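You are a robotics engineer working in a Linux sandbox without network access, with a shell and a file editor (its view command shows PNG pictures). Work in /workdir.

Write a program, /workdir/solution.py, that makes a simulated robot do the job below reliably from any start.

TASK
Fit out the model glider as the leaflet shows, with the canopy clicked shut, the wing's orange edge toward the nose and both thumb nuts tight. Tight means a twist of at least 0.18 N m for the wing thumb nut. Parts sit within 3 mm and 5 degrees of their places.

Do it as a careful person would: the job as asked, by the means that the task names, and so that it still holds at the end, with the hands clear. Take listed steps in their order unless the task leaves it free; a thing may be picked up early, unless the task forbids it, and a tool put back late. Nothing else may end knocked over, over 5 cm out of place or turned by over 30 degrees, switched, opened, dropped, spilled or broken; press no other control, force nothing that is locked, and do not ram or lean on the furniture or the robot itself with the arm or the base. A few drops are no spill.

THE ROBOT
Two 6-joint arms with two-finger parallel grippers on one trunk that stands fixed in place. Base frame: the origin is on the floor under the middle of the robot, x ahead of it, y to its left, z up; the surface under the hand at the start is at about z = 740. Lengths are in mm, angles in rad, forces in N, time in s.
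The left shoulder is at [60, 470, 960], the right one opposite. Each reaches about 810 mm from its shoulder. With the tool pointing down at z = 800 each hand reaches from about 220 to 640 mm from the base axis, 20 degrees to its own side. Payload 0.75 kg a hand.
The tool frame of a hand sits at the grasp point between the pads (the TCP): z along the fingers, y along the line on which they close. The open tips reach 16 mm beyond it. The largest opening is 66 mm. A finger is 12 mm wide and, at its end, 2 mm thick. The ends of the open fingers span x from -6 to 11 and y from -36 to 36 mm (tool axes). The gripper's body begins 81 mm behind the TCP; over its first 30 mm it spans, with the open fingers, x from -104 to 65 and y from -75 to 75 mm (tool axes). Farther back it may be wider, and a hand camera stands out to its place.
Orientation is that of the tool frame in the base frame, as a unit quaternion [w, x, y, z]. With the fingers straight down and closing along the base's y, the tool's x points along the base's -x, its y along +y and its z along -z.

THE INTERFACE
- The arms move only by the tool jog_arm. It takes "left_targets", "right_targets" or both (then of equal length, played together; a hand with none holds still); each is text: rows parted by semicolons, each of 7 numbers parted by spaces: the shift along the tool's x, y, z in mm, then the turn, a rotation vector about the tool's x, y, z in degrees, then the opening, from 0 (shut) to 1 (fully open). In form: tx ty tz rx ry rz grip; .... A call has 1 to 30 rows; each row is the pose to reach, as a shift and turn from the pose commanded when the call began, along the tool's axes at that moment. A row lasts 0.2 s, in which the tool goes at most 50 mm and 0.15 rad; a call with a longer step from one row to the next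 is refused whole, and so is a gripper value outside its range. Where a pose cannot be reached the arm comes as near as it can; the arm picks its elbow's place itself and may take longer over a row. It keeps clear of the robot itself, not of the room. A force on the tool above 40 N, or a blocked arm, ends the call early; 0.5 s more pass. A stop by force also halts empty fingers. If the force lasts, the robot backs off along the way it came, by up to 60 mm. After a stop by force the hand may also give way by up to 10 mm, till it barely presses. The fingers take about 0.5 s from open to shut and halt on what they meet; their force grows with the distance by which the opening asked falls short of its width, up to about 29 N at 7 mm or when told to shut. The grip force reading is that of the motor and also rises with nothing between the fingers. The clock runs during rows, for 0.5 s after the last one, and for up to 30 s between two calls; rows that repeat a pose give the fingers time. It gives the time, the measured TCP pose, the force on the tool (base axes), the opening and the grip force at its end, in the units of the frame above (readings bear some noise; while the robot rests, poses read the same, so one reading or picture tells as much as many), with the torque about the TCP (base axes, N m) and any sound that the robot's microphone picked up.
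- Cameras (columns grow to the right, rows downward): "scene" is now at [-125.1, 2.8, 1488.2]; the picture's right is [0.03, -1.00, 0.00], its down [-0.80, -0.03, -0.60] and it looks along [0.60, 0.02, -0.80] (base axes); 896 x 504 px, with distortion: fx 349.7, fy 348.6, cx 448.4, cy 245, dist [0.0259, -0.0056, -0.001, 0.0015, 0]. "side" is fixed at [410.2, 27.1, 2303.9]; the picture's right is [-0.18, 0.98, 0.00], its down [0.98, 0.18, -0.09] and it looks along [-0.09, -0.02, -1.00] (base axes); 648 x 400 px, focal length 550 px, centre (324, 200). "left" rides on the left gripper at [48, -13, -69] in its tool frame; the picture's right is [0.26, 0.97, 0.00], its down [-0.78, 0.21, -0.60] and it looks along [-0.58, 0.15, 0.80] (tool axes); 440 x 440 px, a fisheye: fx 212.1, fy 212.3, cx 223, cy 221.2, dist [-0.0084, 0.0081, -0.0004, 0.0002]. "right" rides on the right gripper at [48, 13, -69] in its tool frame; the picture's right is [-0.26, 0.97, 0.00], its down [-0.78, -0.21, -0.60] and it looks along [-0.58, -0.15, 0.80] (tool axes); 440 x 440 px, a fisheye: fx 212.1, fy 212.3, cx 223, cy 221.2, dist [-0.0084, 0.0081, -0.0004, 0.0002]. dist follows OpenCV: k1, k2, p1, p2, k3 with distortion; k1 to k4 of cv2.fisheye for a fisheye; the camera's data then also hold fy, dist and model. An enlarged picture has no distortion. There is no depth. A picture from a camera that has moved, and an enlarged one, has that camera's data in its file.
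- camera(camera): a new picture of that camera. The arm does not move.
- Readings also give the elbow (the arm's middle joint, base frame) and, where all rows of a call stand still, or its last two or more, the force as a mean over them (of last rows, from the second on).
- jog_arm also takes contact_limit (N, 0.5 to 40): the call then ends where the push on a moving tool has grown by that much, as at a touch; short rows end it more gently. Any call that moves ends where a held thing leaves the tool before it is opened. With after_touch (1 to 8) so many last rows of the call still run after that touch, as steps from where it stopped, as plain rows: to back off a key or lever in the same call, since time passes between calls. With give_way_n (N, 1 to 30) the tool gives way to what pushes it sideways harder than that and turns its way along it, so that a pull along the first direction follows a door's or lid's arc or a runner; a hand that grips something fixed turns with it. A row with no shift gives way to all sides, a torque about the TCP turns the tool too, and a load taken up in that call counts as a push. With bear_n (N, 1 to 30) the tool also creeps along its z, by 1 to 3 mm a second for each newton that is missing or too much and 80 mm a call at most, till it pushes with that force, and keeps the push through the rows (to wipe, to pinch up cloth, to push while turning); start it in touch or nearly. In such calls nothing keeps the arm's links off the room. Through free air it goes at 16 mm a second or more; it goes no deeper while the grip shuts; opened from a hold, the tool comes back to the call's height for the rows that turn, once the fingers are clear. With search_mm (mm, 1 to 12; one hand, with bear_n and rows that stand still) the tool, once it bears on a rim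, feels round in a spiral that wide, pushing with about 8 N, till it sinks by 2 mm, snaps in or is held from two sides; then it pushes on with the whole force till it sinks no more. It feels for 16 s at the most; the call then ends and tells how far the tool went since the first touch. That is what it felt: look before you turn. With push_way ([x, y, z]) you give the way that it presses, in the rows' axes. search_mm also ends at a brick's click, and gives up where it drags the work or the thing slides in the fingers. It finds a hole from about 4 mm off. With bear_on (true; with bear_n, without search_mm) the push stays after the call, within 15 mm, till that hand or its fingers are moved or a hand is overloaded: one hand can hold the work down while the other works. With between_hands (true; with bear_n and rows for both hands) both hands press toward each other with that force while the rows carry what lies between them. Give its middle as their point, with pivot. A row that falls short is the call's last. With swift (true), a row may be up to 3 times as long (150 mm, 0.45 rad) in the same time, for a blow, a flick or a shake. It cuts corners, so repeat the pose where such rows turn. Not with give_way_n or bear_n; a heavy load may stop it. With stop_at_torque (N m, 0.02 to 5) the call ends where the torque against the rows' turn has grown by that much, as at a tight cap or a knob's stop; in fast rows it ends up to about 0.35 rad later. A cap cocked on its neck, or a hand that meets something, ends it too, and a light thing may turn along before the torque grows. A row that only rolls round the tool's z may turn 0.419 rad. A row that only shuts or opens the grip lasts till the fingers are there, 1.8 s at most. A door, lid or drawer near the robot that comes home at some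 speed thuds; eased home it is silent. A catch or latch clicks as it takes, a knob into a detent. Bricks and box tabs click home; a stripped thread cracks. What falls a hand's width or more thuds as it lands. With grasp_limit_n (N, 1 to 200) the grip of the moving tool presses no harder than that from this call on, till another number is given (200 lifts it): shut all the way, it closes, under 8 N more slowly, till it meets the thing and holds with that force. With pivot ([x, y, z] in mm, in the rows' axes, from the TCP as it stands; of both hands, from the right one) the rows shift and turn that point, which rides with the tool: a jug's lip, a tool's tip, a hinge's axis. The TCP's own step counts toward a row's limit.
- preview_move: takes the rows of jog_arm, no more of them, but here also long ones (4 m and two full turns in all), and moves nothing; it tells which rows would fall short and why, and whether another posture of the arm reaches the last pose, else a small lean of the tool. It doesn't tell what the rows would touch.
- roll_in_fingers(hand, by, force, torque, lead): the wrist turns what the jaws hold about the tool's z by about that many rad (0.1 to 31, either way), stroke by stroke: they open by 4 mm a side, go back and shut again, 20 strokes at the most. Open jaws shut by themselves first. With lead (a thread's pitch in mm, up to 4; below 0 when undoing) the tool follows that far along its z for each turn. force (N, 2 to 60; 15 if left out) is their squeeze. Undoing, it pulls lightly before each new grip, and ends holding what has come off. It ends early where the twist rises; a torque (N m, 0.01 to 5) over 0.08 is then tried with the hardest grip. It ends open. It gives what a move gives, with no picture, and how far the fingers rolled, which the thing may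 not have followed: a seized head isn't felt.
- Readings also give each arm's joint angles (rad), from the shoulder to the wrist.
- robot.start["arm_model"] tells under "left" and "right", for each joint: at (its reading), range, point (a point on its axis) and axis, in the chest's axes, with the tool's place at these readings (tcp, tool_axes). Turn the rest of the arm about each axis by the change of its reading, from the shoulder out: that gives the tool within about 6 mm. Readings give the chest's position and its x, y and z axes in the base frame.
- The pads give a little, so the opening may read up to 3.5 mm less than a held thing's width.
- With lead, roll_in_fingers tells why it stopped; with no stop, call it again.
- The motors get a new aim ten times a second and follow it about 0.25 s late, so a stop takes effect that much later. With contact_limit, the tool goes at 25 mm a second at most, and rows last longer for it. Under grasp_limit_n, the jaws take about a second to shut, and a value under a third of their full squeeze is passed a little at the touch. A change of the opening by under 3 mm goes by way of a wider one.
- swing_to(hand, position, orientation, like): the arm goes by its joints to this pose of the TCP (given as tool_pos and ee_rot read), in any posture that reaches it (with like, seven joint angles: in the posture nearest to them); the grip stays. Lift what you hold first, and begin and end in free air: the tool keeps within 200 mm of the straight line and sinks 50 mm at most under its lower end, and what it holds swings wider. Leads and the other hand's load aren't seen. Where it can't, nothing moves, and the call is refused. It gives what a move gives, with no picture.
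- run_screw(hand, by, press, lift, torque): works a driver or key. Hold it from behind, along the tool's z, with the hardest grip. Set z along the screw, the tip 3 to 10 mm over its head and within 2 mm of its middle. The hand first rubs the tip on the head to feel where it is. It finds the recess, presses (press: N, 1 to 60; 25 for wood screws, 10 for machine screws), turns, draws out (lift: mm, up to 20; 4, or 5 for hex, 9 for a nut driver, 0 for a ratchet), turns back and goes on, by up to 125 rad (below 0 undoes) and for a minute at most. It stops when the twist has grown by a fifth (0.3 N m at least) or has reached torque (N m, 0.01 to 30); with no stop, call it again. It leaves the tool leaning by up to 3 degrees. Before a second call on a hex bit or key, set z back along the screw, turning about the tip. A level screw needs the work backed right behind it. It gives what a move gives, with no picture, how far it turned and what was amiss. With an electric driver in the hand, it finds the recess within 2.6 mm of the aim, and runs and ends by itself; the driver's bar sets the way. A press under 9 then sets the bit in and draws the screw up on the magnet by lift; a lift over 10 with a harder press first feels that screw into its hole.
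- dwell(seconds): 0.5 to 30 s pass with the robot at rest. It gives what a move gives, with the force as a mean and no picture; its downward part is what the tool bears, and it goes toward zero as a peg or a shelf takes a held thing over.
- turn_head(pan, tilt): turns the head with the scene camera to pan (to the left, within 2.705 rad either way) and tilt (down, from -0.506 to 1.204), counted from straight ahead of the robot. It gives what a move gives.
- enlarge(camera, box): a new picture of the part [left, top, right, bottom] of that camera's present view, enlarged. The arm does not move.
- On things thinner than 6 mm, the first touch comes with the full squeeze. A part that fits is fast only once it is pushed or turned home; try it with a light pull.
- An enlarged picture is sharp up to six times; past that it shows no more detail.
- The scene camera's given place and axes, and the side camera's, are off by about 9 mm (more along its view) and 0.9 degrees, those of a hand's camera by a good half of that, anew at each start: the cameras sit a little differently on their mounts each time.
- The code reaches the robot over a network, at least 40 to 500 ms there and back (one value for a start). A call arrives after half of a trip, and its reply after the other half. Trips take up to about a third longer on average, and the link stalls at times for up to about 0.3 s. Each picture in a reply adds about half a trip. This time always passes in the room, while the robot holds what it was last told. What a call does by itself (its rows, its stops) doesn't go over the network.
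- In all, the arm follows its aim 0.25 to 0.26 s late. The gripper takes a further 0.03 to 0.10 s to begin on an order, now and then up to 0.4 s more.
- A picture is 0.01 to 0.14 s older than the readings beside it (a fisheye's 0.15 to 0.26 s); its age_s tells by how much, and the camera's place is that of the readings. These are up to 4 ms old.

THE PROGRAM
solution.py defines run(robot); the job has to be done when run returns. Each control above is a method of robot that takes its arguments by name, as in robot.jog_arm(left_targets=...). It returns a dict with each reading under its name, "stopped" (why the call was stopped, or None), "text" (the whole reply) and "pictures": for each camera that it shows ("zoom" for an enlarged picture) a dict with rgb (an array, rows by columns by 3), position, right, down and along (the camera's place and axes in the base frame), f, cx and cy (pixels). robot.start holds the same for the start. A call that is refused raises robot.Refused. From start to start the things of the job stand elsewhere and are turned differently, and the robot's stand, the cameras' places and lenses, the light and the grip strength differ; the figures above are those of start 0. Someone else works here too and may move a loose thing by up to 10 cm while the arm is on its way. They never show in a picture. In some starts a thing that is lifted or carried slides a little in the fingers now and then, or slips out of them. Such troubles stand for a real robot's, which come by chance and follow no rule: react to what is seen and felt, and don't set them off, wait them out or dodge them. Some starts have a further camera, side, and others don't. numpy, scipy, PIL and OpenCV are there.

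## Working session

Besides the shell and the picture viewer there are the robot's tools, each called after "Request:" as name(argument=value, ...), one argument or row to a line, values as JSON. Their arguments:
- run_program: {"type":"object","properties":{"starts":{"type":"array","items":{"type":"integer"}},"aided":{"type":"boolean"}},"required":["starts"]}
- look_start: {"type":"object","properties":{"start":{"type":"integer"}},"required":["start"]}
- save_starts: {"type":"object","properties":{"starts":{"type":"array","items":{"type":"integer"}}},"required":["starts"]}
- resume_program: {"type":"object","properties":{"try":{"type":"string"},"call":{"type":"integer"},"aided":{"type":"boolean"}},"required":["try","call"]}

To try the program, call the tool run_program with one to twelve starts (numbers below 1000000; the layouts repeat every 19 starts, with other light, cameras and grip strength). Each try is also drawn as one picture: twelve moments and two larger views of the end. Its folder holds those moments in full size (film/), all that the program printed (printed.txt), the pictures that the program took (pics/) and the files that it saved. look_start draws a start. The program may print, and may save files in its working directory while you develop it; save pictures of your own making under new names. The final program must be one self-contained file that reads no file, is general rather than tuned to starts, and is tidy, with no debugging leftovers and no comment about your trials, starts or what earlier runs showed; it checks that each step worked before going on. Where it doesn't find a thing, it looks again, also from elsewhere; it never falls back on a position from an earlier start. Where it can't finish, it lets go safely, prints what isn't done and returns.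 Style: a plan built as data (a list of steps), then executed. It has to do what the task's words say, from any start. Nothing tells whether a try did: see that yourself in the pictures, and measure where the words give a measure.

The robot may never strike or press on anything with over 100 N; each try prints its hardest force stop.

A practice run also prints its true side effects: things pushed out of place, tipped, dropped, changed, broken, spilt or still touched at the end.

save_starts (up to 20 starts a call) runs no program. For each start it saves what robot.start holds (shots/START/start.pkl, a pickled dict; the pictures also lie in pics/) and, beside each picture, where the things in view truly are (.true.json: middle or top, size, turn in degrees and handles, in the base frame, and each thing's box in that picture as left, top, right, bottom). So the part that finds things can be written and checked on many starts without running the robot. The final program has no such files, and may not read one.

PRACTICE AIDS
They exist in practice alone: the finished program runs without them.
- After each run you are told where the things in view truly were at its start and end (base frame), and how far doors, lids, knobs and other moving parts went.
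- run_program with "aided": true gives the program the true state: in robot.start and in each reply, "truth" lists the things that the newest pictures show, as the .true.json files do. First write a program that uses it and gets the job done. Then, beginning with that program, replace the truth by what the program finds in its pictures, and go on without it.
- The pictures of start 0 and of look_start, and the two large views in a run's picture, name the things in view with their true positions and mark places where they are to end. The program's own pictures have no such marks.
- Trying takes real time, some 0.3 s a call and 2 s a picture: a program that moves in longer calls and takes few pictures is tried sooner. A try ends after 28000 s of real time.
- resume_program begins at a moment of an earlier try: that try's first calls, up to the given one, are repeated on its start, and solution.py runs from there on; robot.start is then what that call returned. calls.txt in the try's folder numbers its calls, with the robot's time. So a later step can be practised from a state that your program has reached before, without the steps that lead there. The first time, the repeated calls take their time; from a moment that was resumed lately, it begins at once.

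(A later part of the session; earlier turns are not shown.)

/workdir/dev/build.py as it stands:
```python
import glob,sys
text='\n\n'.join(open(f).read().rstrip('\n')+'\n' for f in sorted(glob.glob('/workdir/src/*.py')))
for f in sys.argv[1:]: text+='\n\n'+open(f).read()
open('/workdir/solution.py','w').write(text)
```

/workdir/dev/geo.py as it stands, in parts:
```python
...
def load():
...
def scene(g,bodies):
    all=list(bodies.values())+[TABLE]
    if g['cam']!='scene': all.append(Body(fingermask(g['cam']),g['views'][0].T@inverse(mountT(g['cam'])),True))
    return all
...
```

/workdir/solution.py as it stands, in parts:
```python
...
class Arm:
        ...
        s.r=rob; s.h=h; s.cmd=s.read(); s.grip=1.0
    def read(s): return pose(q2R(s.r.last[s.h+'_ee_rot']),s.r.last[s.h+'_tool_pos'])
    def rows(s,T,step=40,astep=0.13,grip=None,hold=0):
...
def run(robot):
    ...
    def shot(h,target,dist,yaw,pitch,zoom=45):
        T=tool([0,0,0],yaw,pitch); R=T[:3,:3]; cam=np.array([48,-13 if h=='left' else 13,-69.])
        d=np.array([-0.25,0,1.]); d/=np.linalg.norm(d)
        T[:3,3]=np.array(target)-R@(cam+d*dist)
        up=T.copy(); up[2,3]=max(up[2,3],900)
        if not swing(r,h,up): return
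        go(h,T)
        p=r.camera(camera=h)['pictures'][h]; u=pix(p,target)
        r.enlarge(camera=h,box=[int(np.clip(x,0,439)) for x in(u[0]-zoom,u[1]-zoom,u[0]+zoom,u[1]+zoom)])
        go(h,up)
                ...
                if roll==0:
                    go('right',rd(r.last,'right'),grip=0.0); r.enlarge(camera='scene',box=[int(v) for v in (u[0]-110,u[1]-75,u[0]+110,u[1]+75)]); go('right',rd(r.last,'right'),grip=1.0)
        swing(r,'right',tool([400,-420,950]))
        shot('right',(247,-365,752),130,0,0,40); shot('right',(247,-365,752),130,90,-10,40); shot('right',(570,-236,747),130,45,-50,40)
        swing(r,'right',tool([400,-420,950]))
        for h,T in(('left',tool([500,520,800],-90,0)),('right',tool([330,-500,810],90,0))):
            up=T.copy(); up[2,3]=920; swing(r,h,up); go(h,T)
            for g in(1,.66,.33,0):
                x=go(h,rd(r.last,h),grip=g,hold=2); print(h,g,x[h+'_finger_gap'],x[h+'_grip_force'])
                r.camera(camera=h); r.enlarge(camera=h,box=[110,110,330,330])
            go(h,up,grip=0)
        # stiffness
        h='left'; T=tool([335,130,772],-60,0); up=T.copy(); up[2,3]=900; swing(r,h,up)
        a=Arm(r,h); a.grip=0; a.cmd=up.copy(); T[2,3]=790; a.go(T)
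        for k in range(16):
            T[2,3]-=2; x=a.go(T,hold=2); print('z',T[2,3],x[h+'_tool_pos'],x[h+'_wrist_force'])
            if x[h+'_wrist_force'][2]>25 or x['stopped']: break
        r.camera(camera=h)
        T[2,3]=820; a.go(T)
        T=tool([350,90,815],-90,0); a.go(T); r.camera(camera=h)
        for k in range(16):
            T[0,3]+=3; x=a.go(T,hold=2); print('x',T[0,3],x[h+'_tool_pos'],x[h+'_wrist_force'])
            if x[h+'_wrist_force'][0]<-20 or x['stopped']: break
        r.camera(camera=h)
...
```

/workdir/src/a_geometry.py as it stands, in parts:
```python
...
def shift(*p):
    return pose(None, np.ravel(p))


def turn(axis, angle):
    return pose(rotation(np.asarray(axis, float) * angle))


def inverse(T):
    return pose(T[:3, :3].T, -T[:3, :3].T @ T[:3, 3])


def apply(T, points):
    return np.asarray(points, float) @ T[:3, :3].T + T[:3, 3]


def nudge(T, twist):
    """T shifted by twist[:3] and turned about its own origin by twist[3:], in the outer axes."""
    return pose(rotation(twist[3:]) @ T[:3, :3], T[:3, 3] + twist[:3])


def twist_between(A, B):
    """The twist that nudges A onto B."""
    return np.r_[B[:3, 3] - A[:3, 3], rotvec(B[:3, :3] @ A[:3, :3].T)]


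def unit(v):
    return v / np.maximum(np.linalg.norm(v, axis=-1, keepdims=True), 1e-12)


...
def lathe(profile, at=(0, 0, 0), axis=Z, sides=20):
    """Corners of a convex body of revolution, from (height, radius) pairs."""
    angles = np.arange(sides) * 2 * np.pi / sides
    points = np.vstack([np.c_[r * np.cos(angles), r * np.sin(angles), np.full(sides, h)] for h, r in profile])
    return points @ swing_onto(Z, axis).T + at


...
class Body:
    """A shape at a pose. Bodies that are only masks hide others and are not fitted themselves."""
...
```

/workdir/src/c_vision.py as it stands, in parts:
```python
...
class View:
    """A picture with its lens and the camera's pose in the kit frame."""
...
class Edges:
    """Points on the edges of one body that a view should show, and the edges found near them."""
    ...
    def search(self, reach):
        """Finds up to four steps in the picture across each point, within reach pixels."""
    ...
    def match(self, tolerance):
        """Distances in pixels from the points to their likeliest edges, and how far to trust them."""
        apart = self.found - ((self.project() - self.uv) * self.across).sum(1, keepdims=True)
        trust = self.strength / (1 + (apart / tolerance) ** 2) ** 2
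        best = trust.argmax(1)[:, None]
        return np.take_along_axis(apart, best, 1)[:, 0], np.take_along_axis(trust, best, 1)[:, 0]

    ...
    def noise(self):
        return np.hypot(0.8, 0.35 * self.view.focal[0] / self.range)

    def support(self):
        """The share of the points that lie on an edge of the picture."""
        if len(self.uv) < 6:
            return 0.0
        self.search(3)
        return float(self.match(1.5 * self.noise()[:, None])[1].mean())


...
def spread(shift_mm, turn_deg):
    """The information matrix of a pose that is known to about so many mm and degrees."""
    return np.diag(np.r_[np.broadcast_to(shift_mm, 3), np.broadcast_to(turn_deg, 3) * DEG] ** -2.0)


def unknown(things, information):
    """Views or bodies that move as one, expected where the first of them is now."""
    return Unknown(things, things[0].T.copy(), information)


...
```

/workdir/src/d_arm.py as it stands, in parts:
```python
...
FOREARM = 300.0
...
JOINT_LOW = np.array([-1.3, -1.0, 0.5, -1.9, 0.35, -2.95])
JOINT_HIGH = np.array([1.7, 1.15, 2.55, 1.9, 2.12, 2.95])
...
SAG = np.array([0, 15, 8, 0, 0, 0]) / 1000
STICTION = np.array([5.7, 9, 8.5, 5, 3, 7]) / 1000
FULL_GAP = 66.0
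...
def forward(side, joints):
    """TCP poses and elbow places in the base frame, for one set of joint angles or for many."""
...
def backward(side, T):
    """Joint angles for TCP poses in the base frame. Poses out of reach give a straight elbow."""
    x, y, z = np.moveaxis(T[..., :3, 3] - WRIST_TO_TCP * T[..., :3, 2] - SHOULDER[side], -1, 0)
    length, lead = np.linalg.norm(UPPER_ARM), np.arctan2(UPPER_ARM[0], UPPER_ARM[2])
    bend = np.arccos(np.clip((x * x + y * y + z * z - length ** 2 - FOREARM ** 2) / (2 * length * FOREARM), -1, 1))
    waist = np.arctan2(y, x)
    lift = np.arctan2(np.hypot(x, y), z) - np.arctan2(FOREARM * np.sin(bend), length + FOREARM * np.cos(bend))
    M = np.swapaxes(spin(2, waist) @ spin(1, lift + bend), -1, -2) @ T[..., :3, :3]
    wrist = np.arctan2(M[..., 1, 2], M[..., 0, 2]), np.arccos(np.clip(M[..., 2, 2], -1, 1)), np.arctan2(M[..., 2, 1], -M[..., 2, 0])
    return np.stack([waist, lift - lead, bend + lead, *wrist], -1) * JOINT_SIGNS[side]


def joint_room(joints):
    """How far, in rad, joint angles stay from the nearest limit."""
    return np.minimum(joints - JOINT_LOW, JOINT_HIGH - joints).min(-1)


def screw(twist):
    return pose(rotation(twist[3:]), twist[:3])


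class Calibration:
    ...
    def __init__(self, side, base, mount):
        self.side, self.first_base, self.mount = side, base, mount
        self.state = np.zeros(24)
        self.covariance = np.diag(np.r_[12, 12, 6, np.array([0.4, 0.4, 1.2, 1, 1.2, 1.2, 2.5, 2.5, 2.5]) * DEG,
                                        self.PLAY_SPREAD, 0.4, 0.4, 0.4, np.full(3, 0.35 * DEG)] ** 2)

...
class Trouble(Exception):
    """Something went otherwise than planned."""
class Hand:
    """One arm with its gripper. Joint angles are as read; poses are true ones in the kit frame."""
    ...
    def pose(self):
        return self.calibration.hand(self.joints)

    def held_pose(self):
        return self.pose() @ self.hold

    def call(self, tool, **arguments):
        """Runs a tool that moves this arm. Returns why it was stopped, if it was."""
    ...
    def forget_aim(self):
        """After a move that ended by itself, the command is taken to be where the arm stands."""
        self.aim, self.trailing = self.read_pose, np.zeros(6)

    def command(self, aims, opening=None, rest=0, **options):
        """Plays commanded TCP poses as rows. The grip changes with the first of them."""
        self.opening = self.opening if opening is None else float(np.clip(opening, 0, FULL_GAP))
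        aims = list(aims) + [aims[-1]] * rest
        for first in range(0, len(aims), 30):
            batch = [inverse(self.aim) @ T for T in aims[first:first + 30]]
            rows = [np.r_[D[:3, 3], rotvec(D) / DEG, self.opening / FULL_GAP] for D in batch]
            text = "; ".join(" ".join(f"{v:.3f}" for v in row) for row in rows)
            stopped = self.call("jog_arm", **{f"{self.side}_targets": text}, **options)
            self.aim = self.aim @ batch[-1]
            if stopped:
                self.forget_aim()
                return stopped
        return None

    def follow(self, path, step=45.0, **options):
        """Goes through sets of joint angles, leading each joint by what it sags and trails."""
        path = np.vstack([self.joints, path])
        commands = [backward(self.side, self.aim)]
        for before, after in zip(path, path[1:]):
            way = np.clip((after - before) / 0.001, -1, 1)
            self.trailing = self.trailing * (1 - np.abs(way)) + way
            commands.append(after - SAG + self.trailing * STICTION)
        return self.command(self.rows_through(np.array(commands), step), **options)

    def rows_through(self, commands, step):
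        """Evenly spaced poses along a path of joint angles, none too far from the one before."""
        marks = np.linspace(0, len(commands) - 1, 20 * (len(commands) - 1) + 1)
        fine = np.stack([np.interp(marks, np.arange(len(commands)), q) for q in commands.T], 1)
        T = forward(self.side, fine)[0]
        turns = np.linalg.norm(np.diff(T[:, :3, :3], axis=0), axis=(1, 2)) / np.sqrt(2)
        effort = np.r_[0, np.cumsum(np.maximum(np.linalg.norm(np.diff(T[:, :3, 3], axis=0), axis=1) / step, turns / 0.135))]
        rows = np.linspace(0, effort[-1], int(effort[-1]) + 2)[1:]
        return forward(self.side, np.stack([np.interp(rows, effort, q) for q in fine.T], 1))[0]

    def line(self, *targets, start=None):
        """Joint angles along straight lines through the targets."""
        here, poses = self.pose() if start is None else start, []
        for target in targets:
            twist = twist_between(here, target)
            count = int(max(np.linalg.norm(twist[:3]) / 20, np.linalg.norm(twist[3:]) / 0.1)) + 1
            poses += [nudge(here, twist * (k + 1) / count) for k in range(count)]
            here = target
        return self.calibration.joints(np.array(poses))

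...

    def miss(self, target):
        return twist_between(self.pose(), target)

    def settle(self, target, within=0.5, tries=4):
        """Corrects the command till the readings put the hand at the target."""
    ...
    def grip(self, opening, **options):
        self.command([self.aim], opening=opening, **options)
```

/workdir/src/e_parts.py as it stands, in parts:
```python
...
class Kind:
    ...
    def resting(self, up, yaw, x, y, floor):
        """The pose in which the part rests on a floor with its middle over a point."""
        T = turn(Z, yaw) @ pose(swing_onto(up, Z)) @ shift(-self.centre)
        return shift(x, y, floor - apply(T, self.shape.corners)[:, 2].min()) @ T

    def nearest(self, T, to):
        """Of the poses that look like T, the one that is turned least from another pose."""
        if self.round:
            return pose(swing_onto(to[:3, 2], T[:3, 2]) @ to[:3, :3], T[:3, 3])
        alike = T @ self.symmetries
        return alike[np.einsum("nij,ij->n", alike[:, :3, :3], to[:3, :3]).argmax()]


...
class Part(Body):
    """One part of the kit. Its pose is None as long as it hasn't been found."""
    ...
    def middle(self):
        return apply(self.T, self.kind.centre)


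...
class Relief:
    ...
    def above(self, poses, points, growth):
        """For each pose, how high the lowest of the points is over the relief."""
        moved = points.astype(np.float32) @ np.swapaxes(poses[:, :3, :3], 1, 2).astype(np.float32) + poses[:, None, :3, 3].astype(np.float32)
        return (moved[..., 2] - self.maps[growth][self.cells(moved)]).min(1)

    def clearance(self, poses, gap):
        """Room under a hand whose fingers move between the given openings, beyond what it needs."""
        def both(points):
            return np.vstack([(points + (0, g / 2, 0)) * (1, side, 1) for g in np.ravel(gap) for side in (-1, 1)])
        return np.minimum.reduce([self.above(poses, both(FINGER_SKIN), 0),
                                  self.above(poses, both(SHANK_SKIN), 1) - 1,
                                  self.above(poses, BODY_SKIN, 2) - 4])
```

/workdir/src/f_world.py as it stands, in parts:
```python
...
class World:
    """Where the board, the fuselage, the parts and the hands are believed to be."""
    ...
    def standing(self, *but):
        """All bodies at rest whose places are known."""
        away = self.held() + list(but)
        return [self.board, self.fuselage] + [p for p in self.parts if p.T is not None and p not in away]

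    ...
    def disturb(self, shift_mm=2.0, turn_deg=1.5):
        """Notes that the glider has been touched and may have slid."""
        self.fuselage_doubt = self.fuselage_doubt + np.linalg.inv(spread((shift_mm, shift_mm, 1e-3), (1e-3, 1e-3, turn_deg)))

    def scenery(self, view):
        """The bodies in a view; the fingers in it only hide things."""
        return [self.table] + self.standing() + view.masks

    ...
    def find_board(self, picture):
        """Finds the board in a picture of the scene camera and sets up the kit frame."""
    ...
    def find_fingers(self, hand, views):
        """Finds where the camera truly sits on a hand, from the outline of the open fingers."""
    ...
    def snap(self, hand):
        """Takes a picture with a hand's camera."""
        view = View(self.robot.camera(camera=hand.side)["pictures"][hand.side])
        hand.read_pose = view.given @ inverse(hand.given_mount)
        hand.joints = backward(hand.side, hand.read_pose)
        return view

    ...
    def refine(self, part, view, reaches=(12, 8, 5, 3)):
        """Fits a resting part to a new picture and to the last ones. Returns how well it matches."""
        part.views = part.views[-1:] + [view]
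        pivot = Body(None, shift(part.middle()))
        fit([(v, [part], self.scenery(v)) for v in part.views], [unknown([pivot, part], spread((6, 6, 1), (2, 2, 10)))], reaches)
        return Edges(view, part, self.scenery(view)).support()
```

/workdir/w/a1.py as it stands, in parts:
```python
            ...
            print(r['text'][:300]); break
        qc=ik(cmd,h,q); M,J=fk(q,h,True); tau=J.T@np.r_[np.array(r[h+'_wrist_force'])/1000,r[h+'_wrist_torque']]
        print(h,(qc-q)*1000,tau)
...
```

View /workdir/w/m.png

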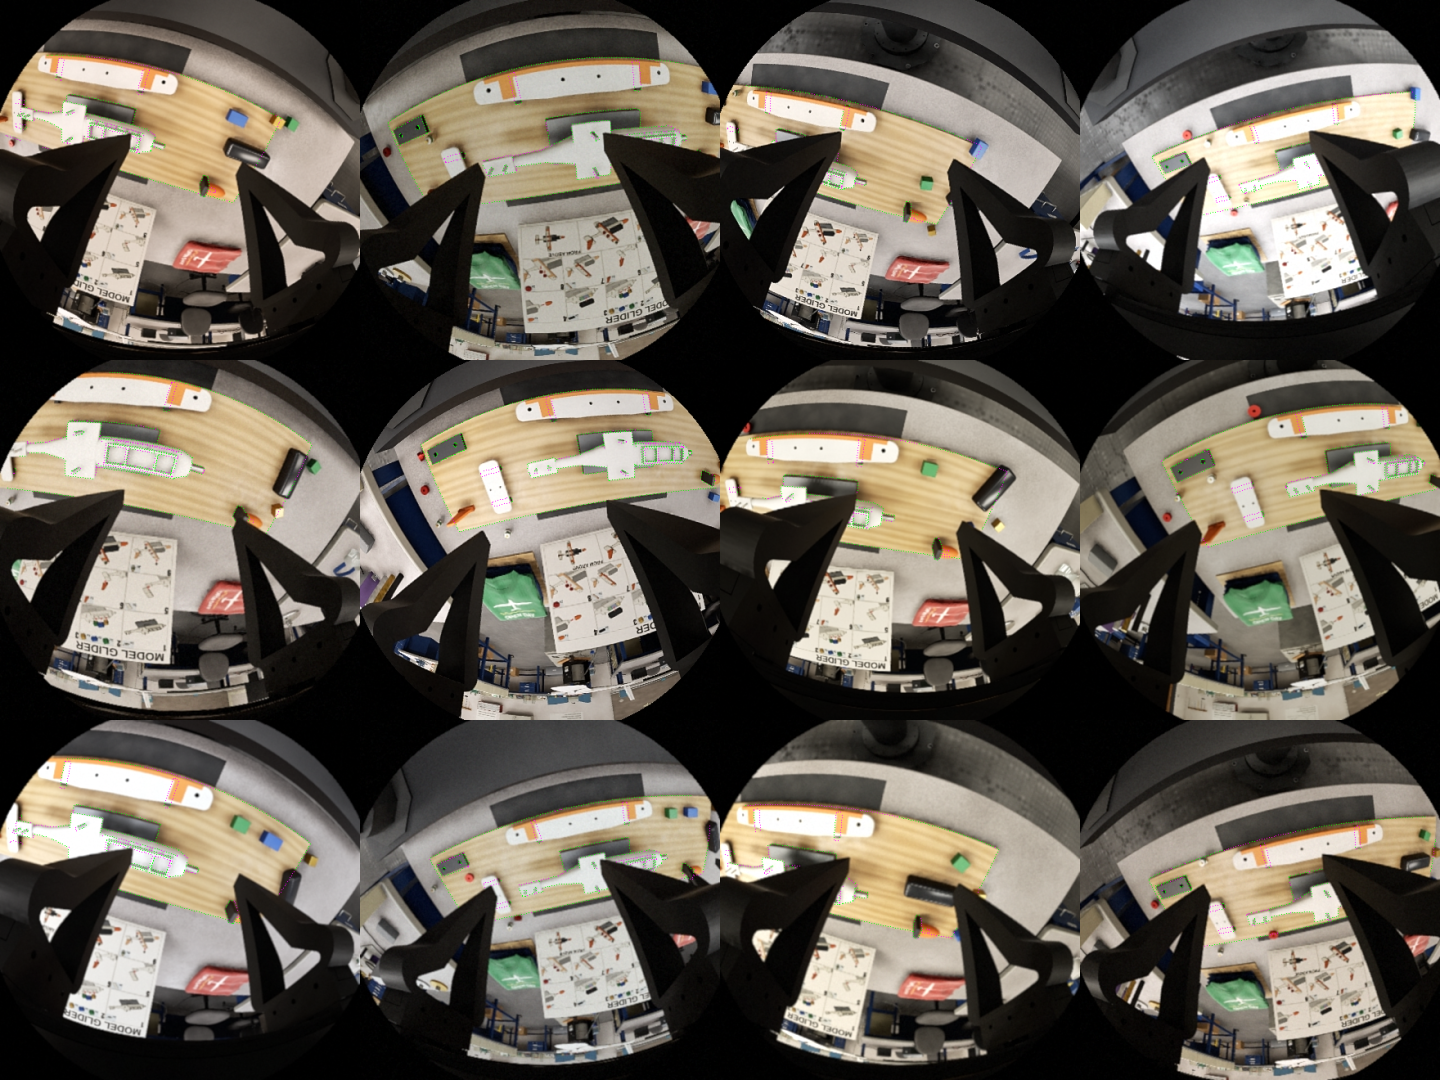

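```bash
cd /workdir; python3 - <<'E'
s=open('src/d_arm.py').read()
s=s.replace("Poses out of reach give a straight elbow.","For poses out of reach the arm points at them.")
s=s.replace("(2 * length * FOREARM), -1, 1))","(2 * length * FOREARM), -1, 0.98))")
s=s.replace("np.r_[12, 12, 6,","np.r_[16, 16, 5,")
a=s.index("    def follow(self"); b=s.index("    def rows_through")
s=s[:a]+'''    def follow(self, *legs, step=45.0, **options):
        """Goes along paths of joint angles, leading each joint by what it sags and trails."""
        rows, before, commands = [], self.joints, [backward(self.side, self.aim)]
        for leg in legs:
            commands = commands[-1:]
            for after in leg:
                way = np.clip((after - before) / 0.001, -1, 1)
                self.trailing, before = self.trailing * (1 - np.abs(way)) + way, after
                commands.append(after - SAG + self.trailing * STICTION)
            rows += list(self.rows_through(np.array(commands), step))
        return self.command(rows, **options)

'''+s[b:]
a=s.index("    def line(self"); b=s.index("    def miss(self")
s=s[:a]+'''    def line(self, start, end):
        """Joint angles along a straight line."""
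        twist = twist_between(start, end)
        count = int(max(np.linalg.norm(twist[:3]) / 20, np.linalg.norm(twist[3:]) / 0.1)) + 1
        return self.calibration.joints(np.array([nudge(start, twist * (k + 1) / count) for k in range(count)]))

    def go(self, *targets, **options):
        legs = [self.line(a, b) for a, b in zip((self.pose(),) + targets, targets)]
        if joint_room(np.vstack(legs)).min() < -0.2:
            raise Trouble(f"the {self.side} hand can't reach that far")
        return self.follow(*legs, **options)

'''+s[b:]
open('src/d_arm.py','w').write(s)
E
cat > src/h_routes.py <<'E'
# ---------------------------------------------------------------- choosing grasps and paths

PARK = np.array([0.0, -0.25, 1.85, 0.0, 1.5, 0.0])
HOVER = 40.0

Route = namedtuple("Route", "cost hand grasp pick staging")


def raised(T, by):
    return shift(0, 0, by) @ T


def strain(hand, poses):
    """What it costs to work at each hand pose; infinite where the hand can't get there from above."""
    joints = hand.calibration.joints(poses)
    room = np.minimum(joint_room(joints), joint_room(hand.calibration.joints(raised(poses, HOVER))) + 0.06)
    tilt = np.arccos(np.clip(-poses[:, 2, 2], -1, 1))
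    camera_height = poses[:, 2, :3] @ unit(hand.calibration.mount[:3, 3])
    cost = ((tilt / (50 * DEG)) ** 2 + 1.5 * np.clip((1.1 - joints[:, 2]) / 0.6, 0, None) ** 2
            + np.clip(1 - room / 0.25, 0, None) ** 2 + 2 * np.clip(0.7 - camera_height, 0, None) + 8 * poses[:, 2, 1] ** 2)
    return np.where(room > 0.02, cost, np.inf)


def working_cost(hand, poses, gaps, relief, lean=27 * DEG):
    """As strain, but also counting how near the hand comes to other things."""
    cost = np.full(len(poses), np.inf)
    open_ones = np.flatnonzero((poses[:, 2, 2] < -0.3) & (np.abs(poses[:, 2, 1]) < np.sin(lean)))
    cost[open_ones] = strain(hand, poses[open_ones])
    open_ones = np.flatnonzero(np.isfinite(cost))
    for batch in np.array_split(open_ones, len(open_ones) // 2000 + 1):
        room = relief.clearance(poses[batch], gaps)
        cost[batch] += np.where(room > 0.5, np.clip(1 - room / 6, 0, None), np.inf)
    return cost


def grasp_costs(hand, kind, poses, relief, spare, lean=27 * DEG):
    """Costs of holding a part at each pose, by grasp and symmetry, and the hand's poses for them."""
    hands = poses[:, None, None] @ (kind.symmetries @ np.array([g.hand for g in kind.grasps])[:, None])
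    widths = np.array([g.width for g in kind.grasps])
    cost = np.zeros(hands.shape[:3])
    for width in np.unique(widths):
        some = hands[:, widths == width]
        gaps = width, min(width + spare, FULL_GAP)
        cost[:, widths == width] = working_cost(hand, some.reshape(-1, 4, 4), gaps, relief, lean).reshape(some.shape[:3])
    return cost + np.array([g.cost for g in kind.grasps])[:, None] / 2, hands


def staging_poses(kind, relief):
    """Poses in which a part can be set down on free spots of the board, and the cost of each."""
    spots = np.mgrid[-110:111:20, -400:401:20].reshape(2, -1).T.astype(float)
    radius = np.linalg.norm(kind.skin - kind.centre, axis=1).max()
    ring = lathe([(0, r) for r in np.linspace(0, radius + 22, 6)], sides=24)
    spots = spots[relief.above(np.array([shift(x, y, 0) for x, y in spots]), ring, 1) > -0.5]
    spots = spots[(np.abs(spots) < BOARD_HALF - min(radius, 20) - 5).all(1)]
    chosen = list(spots[np.argsort(np.linalg.norm(spots - (-110, 0), axis=1))[:1]])
    while 0 < len(chosen) < 12:
        apart = np.linalg.norm(spots[:, None] - chosen, axis=2).min(1)
        chosen.append(spots[(apart / (200 + np.linalg.norm(spots - (-110, 0), axis=1))).argmax()])
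    options = [(kind.resting(up, yaw, x, y, 0.0), cost) for x, y in chosen for up, cost in kind.rests
               for yaw in ([0] if kind.round and abs(up[2]) == 1 else np.arange(0, 360, 22.5) * DEG)]
    return np.array([T for T, _ in options]).reshape(-1, 4, 4), np.array([cost for _, cost in options])


def plan_route(world, part, goals):
    """The first move of the cheapest way to one of the goals, setting the part down on the way if need be."""
    relief, kind, hands = world.relief(part), part.kind, list(world.hands.values())
    picks, poses = zip(*(grasp_costs(hand, kind, part.T[None], relief, 10) for hand in hands))
    picks = np.array(picks)[:, 0]
    direct = np.array([grasp_costs(hand, kind, goals, relief, 6)[0].min((0, 2)) for hand in hands])
    onward, stages = direct, None
    if (picks.min(2) + direct).min() > 5:
        stages, extra = staging_poses(kind, relief)
        there = np.array([grasp_costs(hand, kind, stages, relief, 14, 5 * DEG)[0].min(2) for hand in hands])
        for _ in range(3):
            via = there + (3 + extra + (there + onward[:, None]).min((0, 2)))[:, None]
            onward = np.minimum(direct, via.min(1, initial=np.inf))
    total = picks + onward[..., None]
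    h, g, s = np.unravel_index(total.argmin(), total.shape)
    if not np.isfinite(total[h, g, s]):
        return None
    staging = None if direct[h, g] <= onward[h, g] else stages[via[h, :, g].argmin()]
    return Route(total[h, g, s], hands[h], kind.grasps[g], poses[h][0, g, s], staging)


def plan_place(hand, goals, relief):
    """Of the poses that look like one of the goals, the best for the part as it is held, or None."""
    options = (goals[:, None] @ hand.holding.kind.symmetries).reshape(-1, 4, 4)
    cost = working_cost(hand, options @ inverse(hand.hold), (hand.gap, min(hand.gap + 5, FULL_GAP)), relief)
    return options[cost.argmin()] if np.isfinite(cost.min()) else None


def travel(world, hand, target, **options):
    """Takes a hand up, across clear of everything, and down to the target."""
    relief, start, calibration = world.relief(), hand.pose(), hand.calibration
    gaps = hand.gap, options.get("opening", hand.gap)
    for rise in range(0, 250, 20):
        height = max(start[2, 3], target[2, 3]) + rise
        ends = [raised(T, height - T[2, 3]) for T in (start, target)]
        first, last = (np.clip(calibration.joints(T), JOINT_LOW - 0.1, JOINT_HIGH + 0.05) for T in ends)
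        across = np.linspace(first, last, 4 + int(np.abs(last - first).max() / 0.05))
        poses = calibration.hand(across)
        room = relief.clearance(poses, gaps).min()
        if hand.holding:
            room = min(room, relief.above(poses @ hand.hold, hand.holding.kind.skin, 2).min())
        if room > 18:
            break
    legs = [hand.line(start, poses[0]), across, hand.line(poses[-1], target)]
    moving = [leg for leg, before in zip(legs, (hand.joints, first, last)) if np.abs(leg[-1] - before).max() > 0.004]
    if hand.follow(*(moving or legs[-1:]), step=32 if hand.holding else 45, **options):
        raise Trouble(f"the {hand.side} hand was stopped on its way")


def park(world, hand):
    if np.abs(hand.joints - PARK).max() > 0.15:
        travel(world, hand, hand.calibration.hand(PARK))


def make_way_for(world, hand):
    for other in world.hands.values():
        if other is not hand:
            park(world, other)
E
cat > dev/harness.py <<'E'
import os, pickle, time, json, glob, sys, traceback
np.set_printoptions(precision=2,suppress=True,linewidth=250)
START=int(os.path.basename(os.getcwd()).split('start')[-1].split('_')[0]) if 'start' in os.path.basename(os.getcwd()) else 0
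LOG=None; ROB=None
def log(*a):
    global LOG
    if LOG is None: LOG=open('log.txt','a',buffering=1)
    print('[%d %.0f]'%(ROB.n,ROB.t) if ROB else '',*[round(x,2) if isinstance(x,float) else x for x in a],file=LOG)
class Rec:
    def __init__(s,robot,n=0):
        global ROB
        s.r=robot; s.start=robot.start; s.Refused=robot.Refused; s.n=n; s.t=0; s.calls=[]; ROB=s; s.wall=0
    def __getattr__(s,n):
        f=getattr(s.r,n)
        def g(**k):
            t=time.time(); s.n+=1; r=f(**k); s.wall+=time.time()-t; s.t=r.get('t',s.t); s.calls.append((s.n,n,k,{a:b for a,b in r.items() if a!='pictures'}))
            if r['stopped']: log('STOPPED',n,r['stopped'])
            for line in r['text'].split('\n'):
                if n not in('camera','enlarge') and not line.startswith(('t:','left','right','chest','head')): log('TEXT',line[:400])
            return r
        return g
    def save(s): pickle.dump(s.calls,open('calls.pkl','wb'))
def draw(view,counted,bodies,scale=1,most=500):
    im=cv2.resize(view.rgb[...,::-1],None,fx=scale,fy=scale,interpolation=cv2.INTER_CUBIC)
    for b in counted:
        e=Edges(view,b,bodies,most)
        if not len(e.uv): continue
        e.search(3); a,t=e.match(1.5*e.noise()[:,None])
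        for u,tt in zip(e.uv,t):
            x,y=((u+.5)*scale).astype(int); im[y:y+1+(scale>1),x:x+1+(scale>1)]=(0,255,0) if tt>.3 else (255,0,255)
    return im
def tw(A,B):
    d=twist_between(A,B); return np.r_[d[:3],d[3:]/DEG].round(2)
def _vget(s): d=dict(s.__dict__); d.pop('signal',None); d['rgb']=cv2.imencode('.png',d['rgb'])[1]; return d
def _vset(s,d): s.__dict__.update(d); s.rgb=cv2.imdecode(s.rgb,1); s.signal=cv2.GaussianBlur(s.rgb.astype(np.float32) @ CHANNELS.T, (0, 0), 0.6)
View.__getstate__=_vget; View.__setstate__=_vset
class P(pickle.Pickler):
    def persistent_id(s,o):
        if isinstance(o,Rec): return 'robot'
        if isinstance(o,Kind): return 'kind:'+[k for k,v in KINDS.items() if v is o][0]
        if isinstance(o,Shape):
            for k,v in KINDS.items():
                if v.shape is o: return 'shape:'+k
            for k in('TABLE','BOARD','FUSELAGE'):
                if globals()[k] is o: return 'g:'+k
        if isinstance(o,type) and globals().get(o.__name__) is o and o.__module__==World.__module__: return 'g:'+o.__name__
class U(pickle.Unpickler):
    def persistent_load(s,i):
        if i=='robot': return ROB
        a,b=i.split(':'); return globals()[b] if a=='g' else KINDS[b] if a=='kind' else KINDS[b].shape
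def dump(o,f): P(open(f,'wb')).dump(o)
def undump(f): return U(open(f,'rb')).load()
_look=World.look
def look(world,hand,view=None,**k):
    view=view or world.snap(hand); n=ROB.n if ROB else 0
    os.makedirs('ck',exist_ok=True); dump((world,hand.side,view),'ck/look%04d.pkl'%n)
    T0=hand.pose(); F0=world.fuselage.T; H0=hand.hold
    view=_look(world,hand,view,**k)
    bodies=[world.table]+world.standing()+[m for m in view.masks[:1]]+([hand.holding] if hand.holding else [])
    log('look',hand.side[0],'d',tw(T0,hand.pose()),'fus',tw(shift(10,0,0),world.fuselage.T)[[0,1,5]],'sup',Edges(view,world.fuselage,bodies).support(),
        *(['hold',tw(hand.pose()@H0,hand.held_pose()),hand.hold_support] if hand.holding else []))
    im=draw(view,[b for b in bodies[1:] if not b.mask],bodies,2); cv2.imwrite('ck/look%04d.jpg'%n,im,[cv2.IMWRITE_JPEG_QUALITY,88])
    return view
World.look=look
NAMES={'nose ballast':'ballast','model battery':'battery','flight logger':'logger','canopy':'canopy','wing thumb nut':'nut','wingtip sensor':'sensor'}
def true_parts(K):
    th=json.load(open(glob.glob(f'/workdir/shots/{K%19}/pics/*scene.true.json')[0]))['things']; B=[x for x in th if 'board' in x['name']][0]['centre']; out=[]
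    for t in th:
        if t['name'] in NAMES:
            p=Part(NAMES[t['name']]); p.T=shift(np.array(t['centre'])-[B[0],B[1],752])@turn(Z,(t['yaw']+(30 if p.name=='sensor' else 90))*DEG)@shift(-p.kind.centre); p.tilt=t['tilt']; out.append(p)
    return out
E
cat > dev/e5.py <<'E'
def fx(hand): return np.round(hand.force,1)
def pick(world,part,route):
    hand,grasp=route.hand,route.grasp; make_way_for(world,hand)
    inpart=inverse(part.T)@route.pick
    travel(world,hand,raised(route.pick,HOVER),opening=FULL_GAP,rest=1)
    T0=part.T; s=world.refine(part,world.look(hand)); log('refine',part.name,tw(T0,part.T),s)
    part.T=part.kind.nearest(part.T,T0); T=part.T@inpart; relief=world.relief(part)
    op=next((o for o in np.minimum(grasp.width+np.array([22,16,10]),66) if relief.clearance(T[None],o)[0]>0),grasp.width+7)
    hand.go(raised(T,20),T,step=15,opening=op); hand.settle(T,1.0,2); log('at grasp',tw(hand.pose(),T),fx(hand))
    hand.grip(0); log('gap',hand.gap,'of',grasp.width,tw(hand.pose(),T),fx(hand))
    hand.holding,hand.hold=part,inverse(T)@part.T
    if part.name=='nose':
        for k in(4,10,30): hand.go(shift(0,k,0)@T,step=8,rest=2); log('pull',k,tw(T,hand.pose()),fx(hand))
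    hand.go(raised(hand.pose(),40),step=15); log('lifted',hand.gap,fx(hand))
def insert(world,hand,seat,release,search=True):
    part=hand.holding; relief=world.relief()
    goal=plan_place(hand,(world.fuselage.T@shift(seat.way_out*release)@seat.T)[None],relief)
    if goal is None: raise Trouble('no place')
    S=inverse(world.fuselage.T@shift(seat.way_out*release)@seat.T)@goal
    def offer(out): return world.fuselage.T@shift(seat.way_out*out)@seat.T@S@inverse(hand.hold)
    def where(): return tw(world.fuselage.T@seat.T@S,hand.held_pose())
    travel(world,hand,raised(offer(seat.depth+8),20)); hand.go(offer(seat.depth+8),step=10,rest=1)
    for out in(4,2.5):
        world.look(hand); log('seen',where()); hand.go(offer(seat.depth+out),step=5,rest=1); hand.settle(offer(seat.depth+out),0.4,3); log('settled',where(),fx(hand))
    hand.go(offer(seat.depth-4),step=2,rest=3); log('down',where(),fx(hand)); world.disturb(1,.5); world.look(hand); log('seen',where())
    if where()[:3]@seat.way_out>seat.depth-2.5 and search:
        way=hand.read_pose[:3,:3].T@(-seat.way_out)
        r=hand.command([hand.aim],rest=2,bear_n=6,search_mm=4,push_way=[float(v) for v in way]); hand.forget_aim(); log('searched',where(),fx(hand)); world.disturb(); world.look(hand); log('seen',where())
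    if where()[:3]@seat.way_out<seat.depth-2.0:
        out=where()[:3]@seat.way_out
        aim=hand.aim; way=hand.read_pose[:3,:3]@hand.pose()[:3,:3].T@seat.way_out
        for k in np.arange(3,out-release+6,3):
            hand.command([shift(-way*k)@aim],rest=2); log('push',where(),fx(hand))
            if hand.force@seat.way_out>18 or where()[:3]@seat.way_out<release+.3: break
    return S,offer,where
def let_go(world,hand,part,seat,S):
    hand.grip(hand.gap+9); hand.holding=None; part.T=world.fuselage.T@seat.T@S; part.seat=seat
    hand.go(raised(hand.pose(),40),step=15,opening=None); hand.grip(66); world.disturb(); v=world.look(hand)
    T0=part.T; part.views=[]; pivot=Body(None,shift(part.middle())); fit([(v,[part],world.scenery(v))],[unknown([pivot,part],spread((2,2,6),(3,3,3)))],(14,8,5,3)); log('RESULT',part.name,tw(T0,part.T),Edges(v,part,world.scenery(v)).support()); part.T=T0
def press(world,hand,point,depth):
    R=hand.pose(); T=pose(R,apply(world.fuselage.T,point)); hand.grip(0); hand.go(raised(T,12),step=15)
    for k in np.arange(8,-depth,-3):
        hand.go(raised(T,k),step=3,rest=2); log('press',k,tw(T,hand.pose())[:3],fx(hand))
        if hand.force[2]>30: break
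    world.look(hand); hand.go(raised(T,40),step=15,opening=None); hand.grip(66); world.disturb(); world.look(hand)
def S_(name,x,y,z,depth,R=np.eye(4),way=Z): return Seat(name,shift(x,y,z)@R,way,depth)
SEATS={'ballast':(S_('ballast',0,132.5,75,8),0),'battery':(S_('battery',0,96.5,75,8),0),'logger':(S_('logger',0,58.5,75,8),0),'canopy':(S_('canopy',0,94.5,75,8),0),
 'nose':(S_('nose',0,172,AXIS,24,turn(X,-90*DEG),Y),0),'tailplane':(S_('tailplane',0,-153,75,20),3),'fin':(S_('fin',0,-153,83,12),0),'wing':(S_('wing',0,-5,75,24),10),
 'nut0':(S_('nut',-30,-5,84,15),13),'nut1':(S_('nut',30,-5,84,15),13),'sensor0':(S_('sensor',-152,3,76,8),0),'sensor1':(S_('sensor',152,3,76,8),0)}
def setup(robot):
    world=World(robot); world.find_board(robot.start['pictures']['scene'])
    for h in world.hands.values():
        v=View(robot.start['pictures'][h.side]); log('fingers',world.find_fingers(h,[v])); world.look(h,v)
    world.parts=true_parts(START)+[Part('wing',shift(-100,0,10)@turn(Z,90*DEG)),Part('tailplane',shift(40,-270,10)),Part('fin',shift(75,-370,0)),Part('nose',shift(90,322,34)@turn(X,-90*DEG))]
    for h in world.hands.values():
        s=1 if h.side=='left' else -1
        for p,yaw,pitch in(((-40,s*150,190),-s*70,20),((-40,s*330,150),0,-15)):
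            T=shift(p)@turn(Z,yaw*DEG)@turn(Y,np.pi+pitch*DEG); travel(world,h,T,rest=1); v=world.snap(h); m0=h.calibration.mount
            if yaw==0:
                z=View(robot.enlarge(camera=h.side,box=[110,110,330,330])['pictures']['zoom']); log('fingers',world.find_fingers(h,[v,z]),tw(m0,h.calibration.mount))
            world.look(h,v)
    return world
def run(robot):
    robot=Rec(robot); t0=time.time()
    try:
        world=setup(robot)
        for name in ORDER.get(START,ORDER[None]):
            seat,release=SEATS[name]; log('=====',name); dump((world,name),'ck/step%04d.pkl'%robot.n)
            part=[p for p in world.parts if p.name==seat.name and not p.seat and not getattr(p,'tilt',0)>30]
            if not part: continue
            part=part[0]; route=plan_route(world,part,(world.fuselage.T@shift(seat.way_out*release)@seat.T)[None])
            if route is None or route.staging is not None: log('no direct route'); continue
            hand=route.hand; log('route',route.cost,hand.side,route.pick[:3,2],route.grasp.width)
            pick(world,part,route); S,offer,where=insert(world,hand,seat,release,seat.name!='nut')
            if seat.name=='nut':
                for k in range(3):
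                    hand.call('roll_in_fingers',hand=hand.side,by=15,lead=LEAD,torque=0.25,force=20); hand.forget_aim(); log('rolled',where(),fx(hand),hand.gap); hand.opening=hand.gap
                    if 'twist' in hand.text or 'tight' in hand.text: break
            let_go(world,hand,part,seat,S)
            if name=='canopy': press(world,hand,(0,94.5,107),20)
            if name=='wing': press(world,hand,(0,-5,84),6)
        for h in world.hands.values(): park(world,h)
        robot.turn_head(pan=0,tilt=.94); robot.enlarge(camera='scene',box=[340,180,560,320])
    except Exception: log(traceback.format_exc()); print(traceback.format_exc()[-600:])
    finally: robot.save(); log('wall',time.time()-t0,robot.wall,time.process_time())
LEAD=1.0
A=['ballast','battery','logger','canopy','nose']; B=['tailplane','fin','wing','nut0','nut1','sensor0','sensor1']
ORDER={None:A,19:B,27:B}
E
cat > dev/mock.py <<'E'
# dry run: ideal arm, blank pictures
import sys,os,pickle; sys.path.insert(0,'/workdir'); K=int(sys.argv[1]); os.makedirs(f'/tmp/mock_start{K}',exist_ok=True); os.chdir(f'/tmp/mock_start{K}')
if os.path.exists('log.txt'): os.remove('log.txt')
from solution import *
import solution
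class Mock:
    class Refused(Exception): pass
    def __init__(s):
        s.start=pickle.load(open(f'/workdir/shots/{K%19}/start.pkl','rb')); s.t=0; s.h={k:Hand(s,k) for k in('left','right')}
        s.aim={k:h.aim for k,h in s.h.items()}; s.gap=dict(left=66.,right=66.); s.mount={k:inverse(h.read_pose)@View(s.start['pictures'][k]).given for k,h in s.h.items()}
    def T(s,k): return forward(k,backward(k,s.aim[k])+SAG)[0]
    def reply(s):
        r=dict(stopped=None,text='t: 0',t=s.t,pictures={})
        for k in s.h: T=s.T(k); r.update({k+'_tool_pos':T[:3,3],k+'_ee_rot':np.roll(Rotation.from_matrix(T[:3,:3]).as_quat(),1),k+'_finger_gap':s.gap[k],k+'_wrist_force':[0,0,0],k+'_wrist_torque':[0,0,0]})
        return r
    def jog_arm(s,**k):
        for h in s.h:
            if h+'_targets' in k:
                rows=np.array([r.split() for r in k[h+'_targets'].split(';')],float); assert len(rows)<=30
                D=[np.eye(4)]+[screw(np.r_[r[:3],r[3:6]*DEG]) for r in rows]
                for a,b in zip(D,D[1:]): d=twist_between(a,b); assert np.linalg.norm(d[:3])<=50 and np.linalg.norm(d[3:])<=.15,d
                s.aim[h]=s.aim[h]@D[-1]; s.gap[h]=max(rows[-1,6]*66,20); s.t+=.2*len(rows)+.7
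        return s.reply()
    def camera(s,camera):
        p=dict(s.start['pictures'][camera]); p['rgb']=p['rgb']*0
        if camera in s.h: T=s.T(camera)@s.mount[camera]; p.update(position=T[:3,3],right=T[:3,0],down=T[:3,1],along=T[:3,2])
        return dict(stopped=None,text='',pictures={camera:p,'zoom':p})
    def enlarge(s,camera,box): return s.camera(camera)
    def __getattr__(s,n): return lambda **k:s.reply()
run(Mock())
E
python3 dev/build.py dev/harness.py dev/e5.py; for K in 0 19 8 27; do python3 dev/mock.py $K; grep -E "=====|route|wall|Error|Trouble" /tmp/mock_start$K/log.txt | tr '\n' ' ' | cut -c1-1200; echo; done
```

```text
Traceback (most recent call last):
  File "/workdir/solution.py", line 1410, in run
    pick(world,part,route); S,offer,where=insert(world,hand,seat,release,seat.name!='nut')
                                          ~~~~~~^^^^^^^^^^^^^^^^^^^^^^^^^^^^^^^^^^^^^^^^^^
  File "/workdir/solution.py", line 1354, in insert
    if goal is None: raise Trouble('no place')
                     ^^^^^^^^^^^^^^^^^^^^^^^^^
solution.Trouble: no place

[10 13] ===== ballast [10 13] route 0.42 left [-0.13  0.01 -0.99] 26 [38 47] ===== battery [38 47] route 0.19 left [ 0. -0. -1.] 26 [65 83] ===== logger [65 83] route 0.68 left [-0.26  0.01 -0.97] 26 [92 116] ===== canopy [92 116] route 0.05 left [-0.    0.13 -0.99] 40     pick(world,part,route); S,offer,where=insert(world,hand,seat,release,seat.name!='nut')     if goal is None: raise Trouble('no place') solution.Trouble: no place [99 125] wall 8.99 0.06 13.43 

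Traceback (most recent call last):
  File "/workdir/solution.py", line 1410, in run
    pick(world,part,route); S,offer,where=insert(world,hand,seat,release,seat.name!='nut')
                                          ~~~~~~^^^^^^^^^^^^^^^^^^^^^^^^^^^^^^^^^^^^^^^^^^
  File "/workdir/solution.py", line 1354, in insert
    if goal is None: raise Trouble('no place')
                     ^^^^^^^^^^^^^^^^^^^^^^^^^
solution.Trouble: no place

[10 13] ===== tailplane [10 13] route 0.25 right [ 0.  0. -1.] 46     pick(world,part,route); S,offer,where=insert(world,hand,seat,release,seat.name!='nut')     if goal is None: raise Trouble('no place') solution.Trouble: no place [18 24] wall 2.96 0.01 4.25 

Traceback (most recent call last):
  File "/workdir/solution.py", line 1410, in run
    pick(world,part,route); S,offer,where=insert(world,hand,seat,release,seat.name!='nut')
                                          ~~~~~~^^^^^^^^^^^^^^^^^^^^^^^^^^^^^^^^^^^^^^^^^^
  File "/workdir/solution.py", line 1354, in insert
    if goal is None: raise Trouble('no place')
                     ^^^^^^^^^^^^^^^^^^^^^^^^^
solution.Trouble: no place

[10 14] ===== ballast [10 14] route 0.51 left [-0.13  0.01 -0.99] 26 [38 47] ===== battery [38 47] route 1.63 left [-0.07  0.38 -0.92] 26 [65 80] ===== logger [65 80] route 0.13 left [-0. -0. -1.] 26 [92 114] ===== canopy [92 114] route 0.0 left [ 0. -0. -1.] 40     pick(world,part,route); S,offer,where=insert(world,hand,seat,release,seat.name!='nut')     if goal is None: raise Trouble('no place') solution.Trouble: no place [99 124] wall 12.62 0.09 18.74 

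Traceback (most recent call last):
  File "/workdir/solution.py", line 1410, in run
    pick(world,part,route); S,offer,where=insert(world,hand,seat,release,seat.name!='nut')
                                          ~~~~~~^^^^^^^^^^^^^^^^^^^^^^^^^^^^^^^^^^^^^^^^^^
  File "/workdir/solution.py", line 1354, in insert
    if goal is None: raise Trouble('no place')
                     ^^^^^^^^^^^^^^^^^^^^^^^^^
solution.Trouble: no place

[10 14] ===== tailplane [10 14] route 0.25 right [ 0.  0. -1.] 46     pick(world,part,route); S,offer,where=insert(world,hand,seat,release,seat.name!='nut')     if goal is None: raise Trouble('no place') solution.Trouble: no place [18 24] wall 3.04 0.01 4.29 
```

```bash
cd /workdir; sed -i 's/s.gap\[h\]=max(rows\[-1,6\]\*66,20)/s.gap[h]=max(rows[-1,6]*66,getattr(solution,"WIDTH",20))/' dev/mock.py; sed -i 's/^    hand,grasp=route.hand,route.grasp; make_way_for(world,hand)/    global WIDTH; hand,grasp=route.hand,route.grasp; WIDTH=grasp.width; make_way_for(world,hand)/' dev/e5.py; python3 dev/build.py dev/harness.py dev/e5.py; for K in 0 19 8 27; do python3 dev/mock.py $K; grep -E "=====|route|wall|Error|Trouble" /tmp/mock_start$K/log.txt | tr '\n' ' ' | cut -c1-1200; echo; done
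```

```text
bot, tool)(**arguments)
  File "/workdir/solution.py", line 1279, in g
    t=time.time(); s.n+=1; r=f(**k); s.wall+=time.time()-t; s.t=r.get('t',s.t); s.calls.append((s.n,n,k,{a:b for a,b in r.items() if a!='pictures'}))
                             ~^^^^^
  File "/workdir/dev/mock.py", line 21, in jog_arm
    for a,b in zip(D,D[1:]): d=twist_between(a,b); assert np.linalg.norm(d[:3])<=50 and np.linalg.norm(d[3:])<=.15,d
                                                          ^^^^^^^^^^^^^^^^^^^^^^^^^^^^^^^^^^^^^^^^^^^^^^^^^^^^^^^^
AssertionError: [ 11.69  -6.07 -64.65   0.03   0.02  -0.  ]

[10 13] ===== ballast [10 13] route 0.42 left [-0.13  0.01 -0.99] 26 [38 47] ===== battery [38 47] route 0.19 left [ 0. -0. -1.] 26 [65 83] ===== logger [65 83] route 0.68 left [-0.26  0.01 -0.97] 26 [92 116] ===== canopy [92 116] route 0.05 left [-0.    0.13 -0.99] 40 [135 169] ===== nose [135 169] route 0.05 left [ 0.   -0.13 -0.99] 32     t=time.time(); s.n+=1; r=f(**k); s.wall+=time.time()-t; s.t=r.get('t',s.t); s.calls.append((s.n,n,k,{a:b for a,b in r.items() if a!='pictures'})) AssertionError: [ 11.69  -6.07 -64.65   0.03   0.02  -0.  ] [169 214] wall 16.23 0.14 23.75 

[10 13] ===== tailplane [10 13] route 0.25 right [ 0.  0. -1.] 46 [38 45] ===== fin [38 45] route 0.33 right [ 0. -0. -1.] 13 [65 76] ===== wing [65 76] no direct route [65 76] ===== nut0 [65 76] route 0.07 right [-0.13  0.02 -0.99] 25.5 [93 108] ===== nut1 [93 108] route 0.29 right [ 0.19  0.18 -0.97] 25.5 [121 138] ===== sensor0 [121 138] route 0.0 right [ 0.  0. -1.] 17 [150 174] ===== sensor1 [153 178] wall 14.18 0.12 20.57 

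[10 14] ===== ballast [10 14] route 0.51 left [-0.13  0.01 -0.99] 26 [38 47] ===== battery [38 47] route 1.63 left [-0.07  0.38 -0.92] 26 [65 80] ===== logger [65 80] route 0.13 left [-0. -0. -1.] 26 [92 117] ===== canopy [92 117] route 0.0 left [ 0. -0. -1.] 40 [135 169] ===== nose [135 169] route 0.05 left [ 0.   -0.13 -0.99] 32 [171 218] wall 12.85 0.1 19.56 

[10 14] ===== tailplane [10 14] route 0.25 right [ 0.  0. -1.] 46 [38 49] ===== fin [38 49] route 0.33 right [ 0. -0. -1.] 13 [65 80] ===== wing [65 80] no direct route [65 80] ===== nut0 [65 80] route 0.07 right [-0.06 -0.12 -0.99] 25.5 [93 109] ===== nut1 [93 109] route 0.35 right [-0.12  0.23 -0.97] 25.5 [123 151] ===== sensor0 [123 151] route 0.06 right [-0.11  0.07 -0.99] 17 [151 188] ===== sensor1 [151 188] route 1.31 right [-0.31 -0.52 -0.79] 17 [181 230] wall 19.15 0.14 29.82 
```

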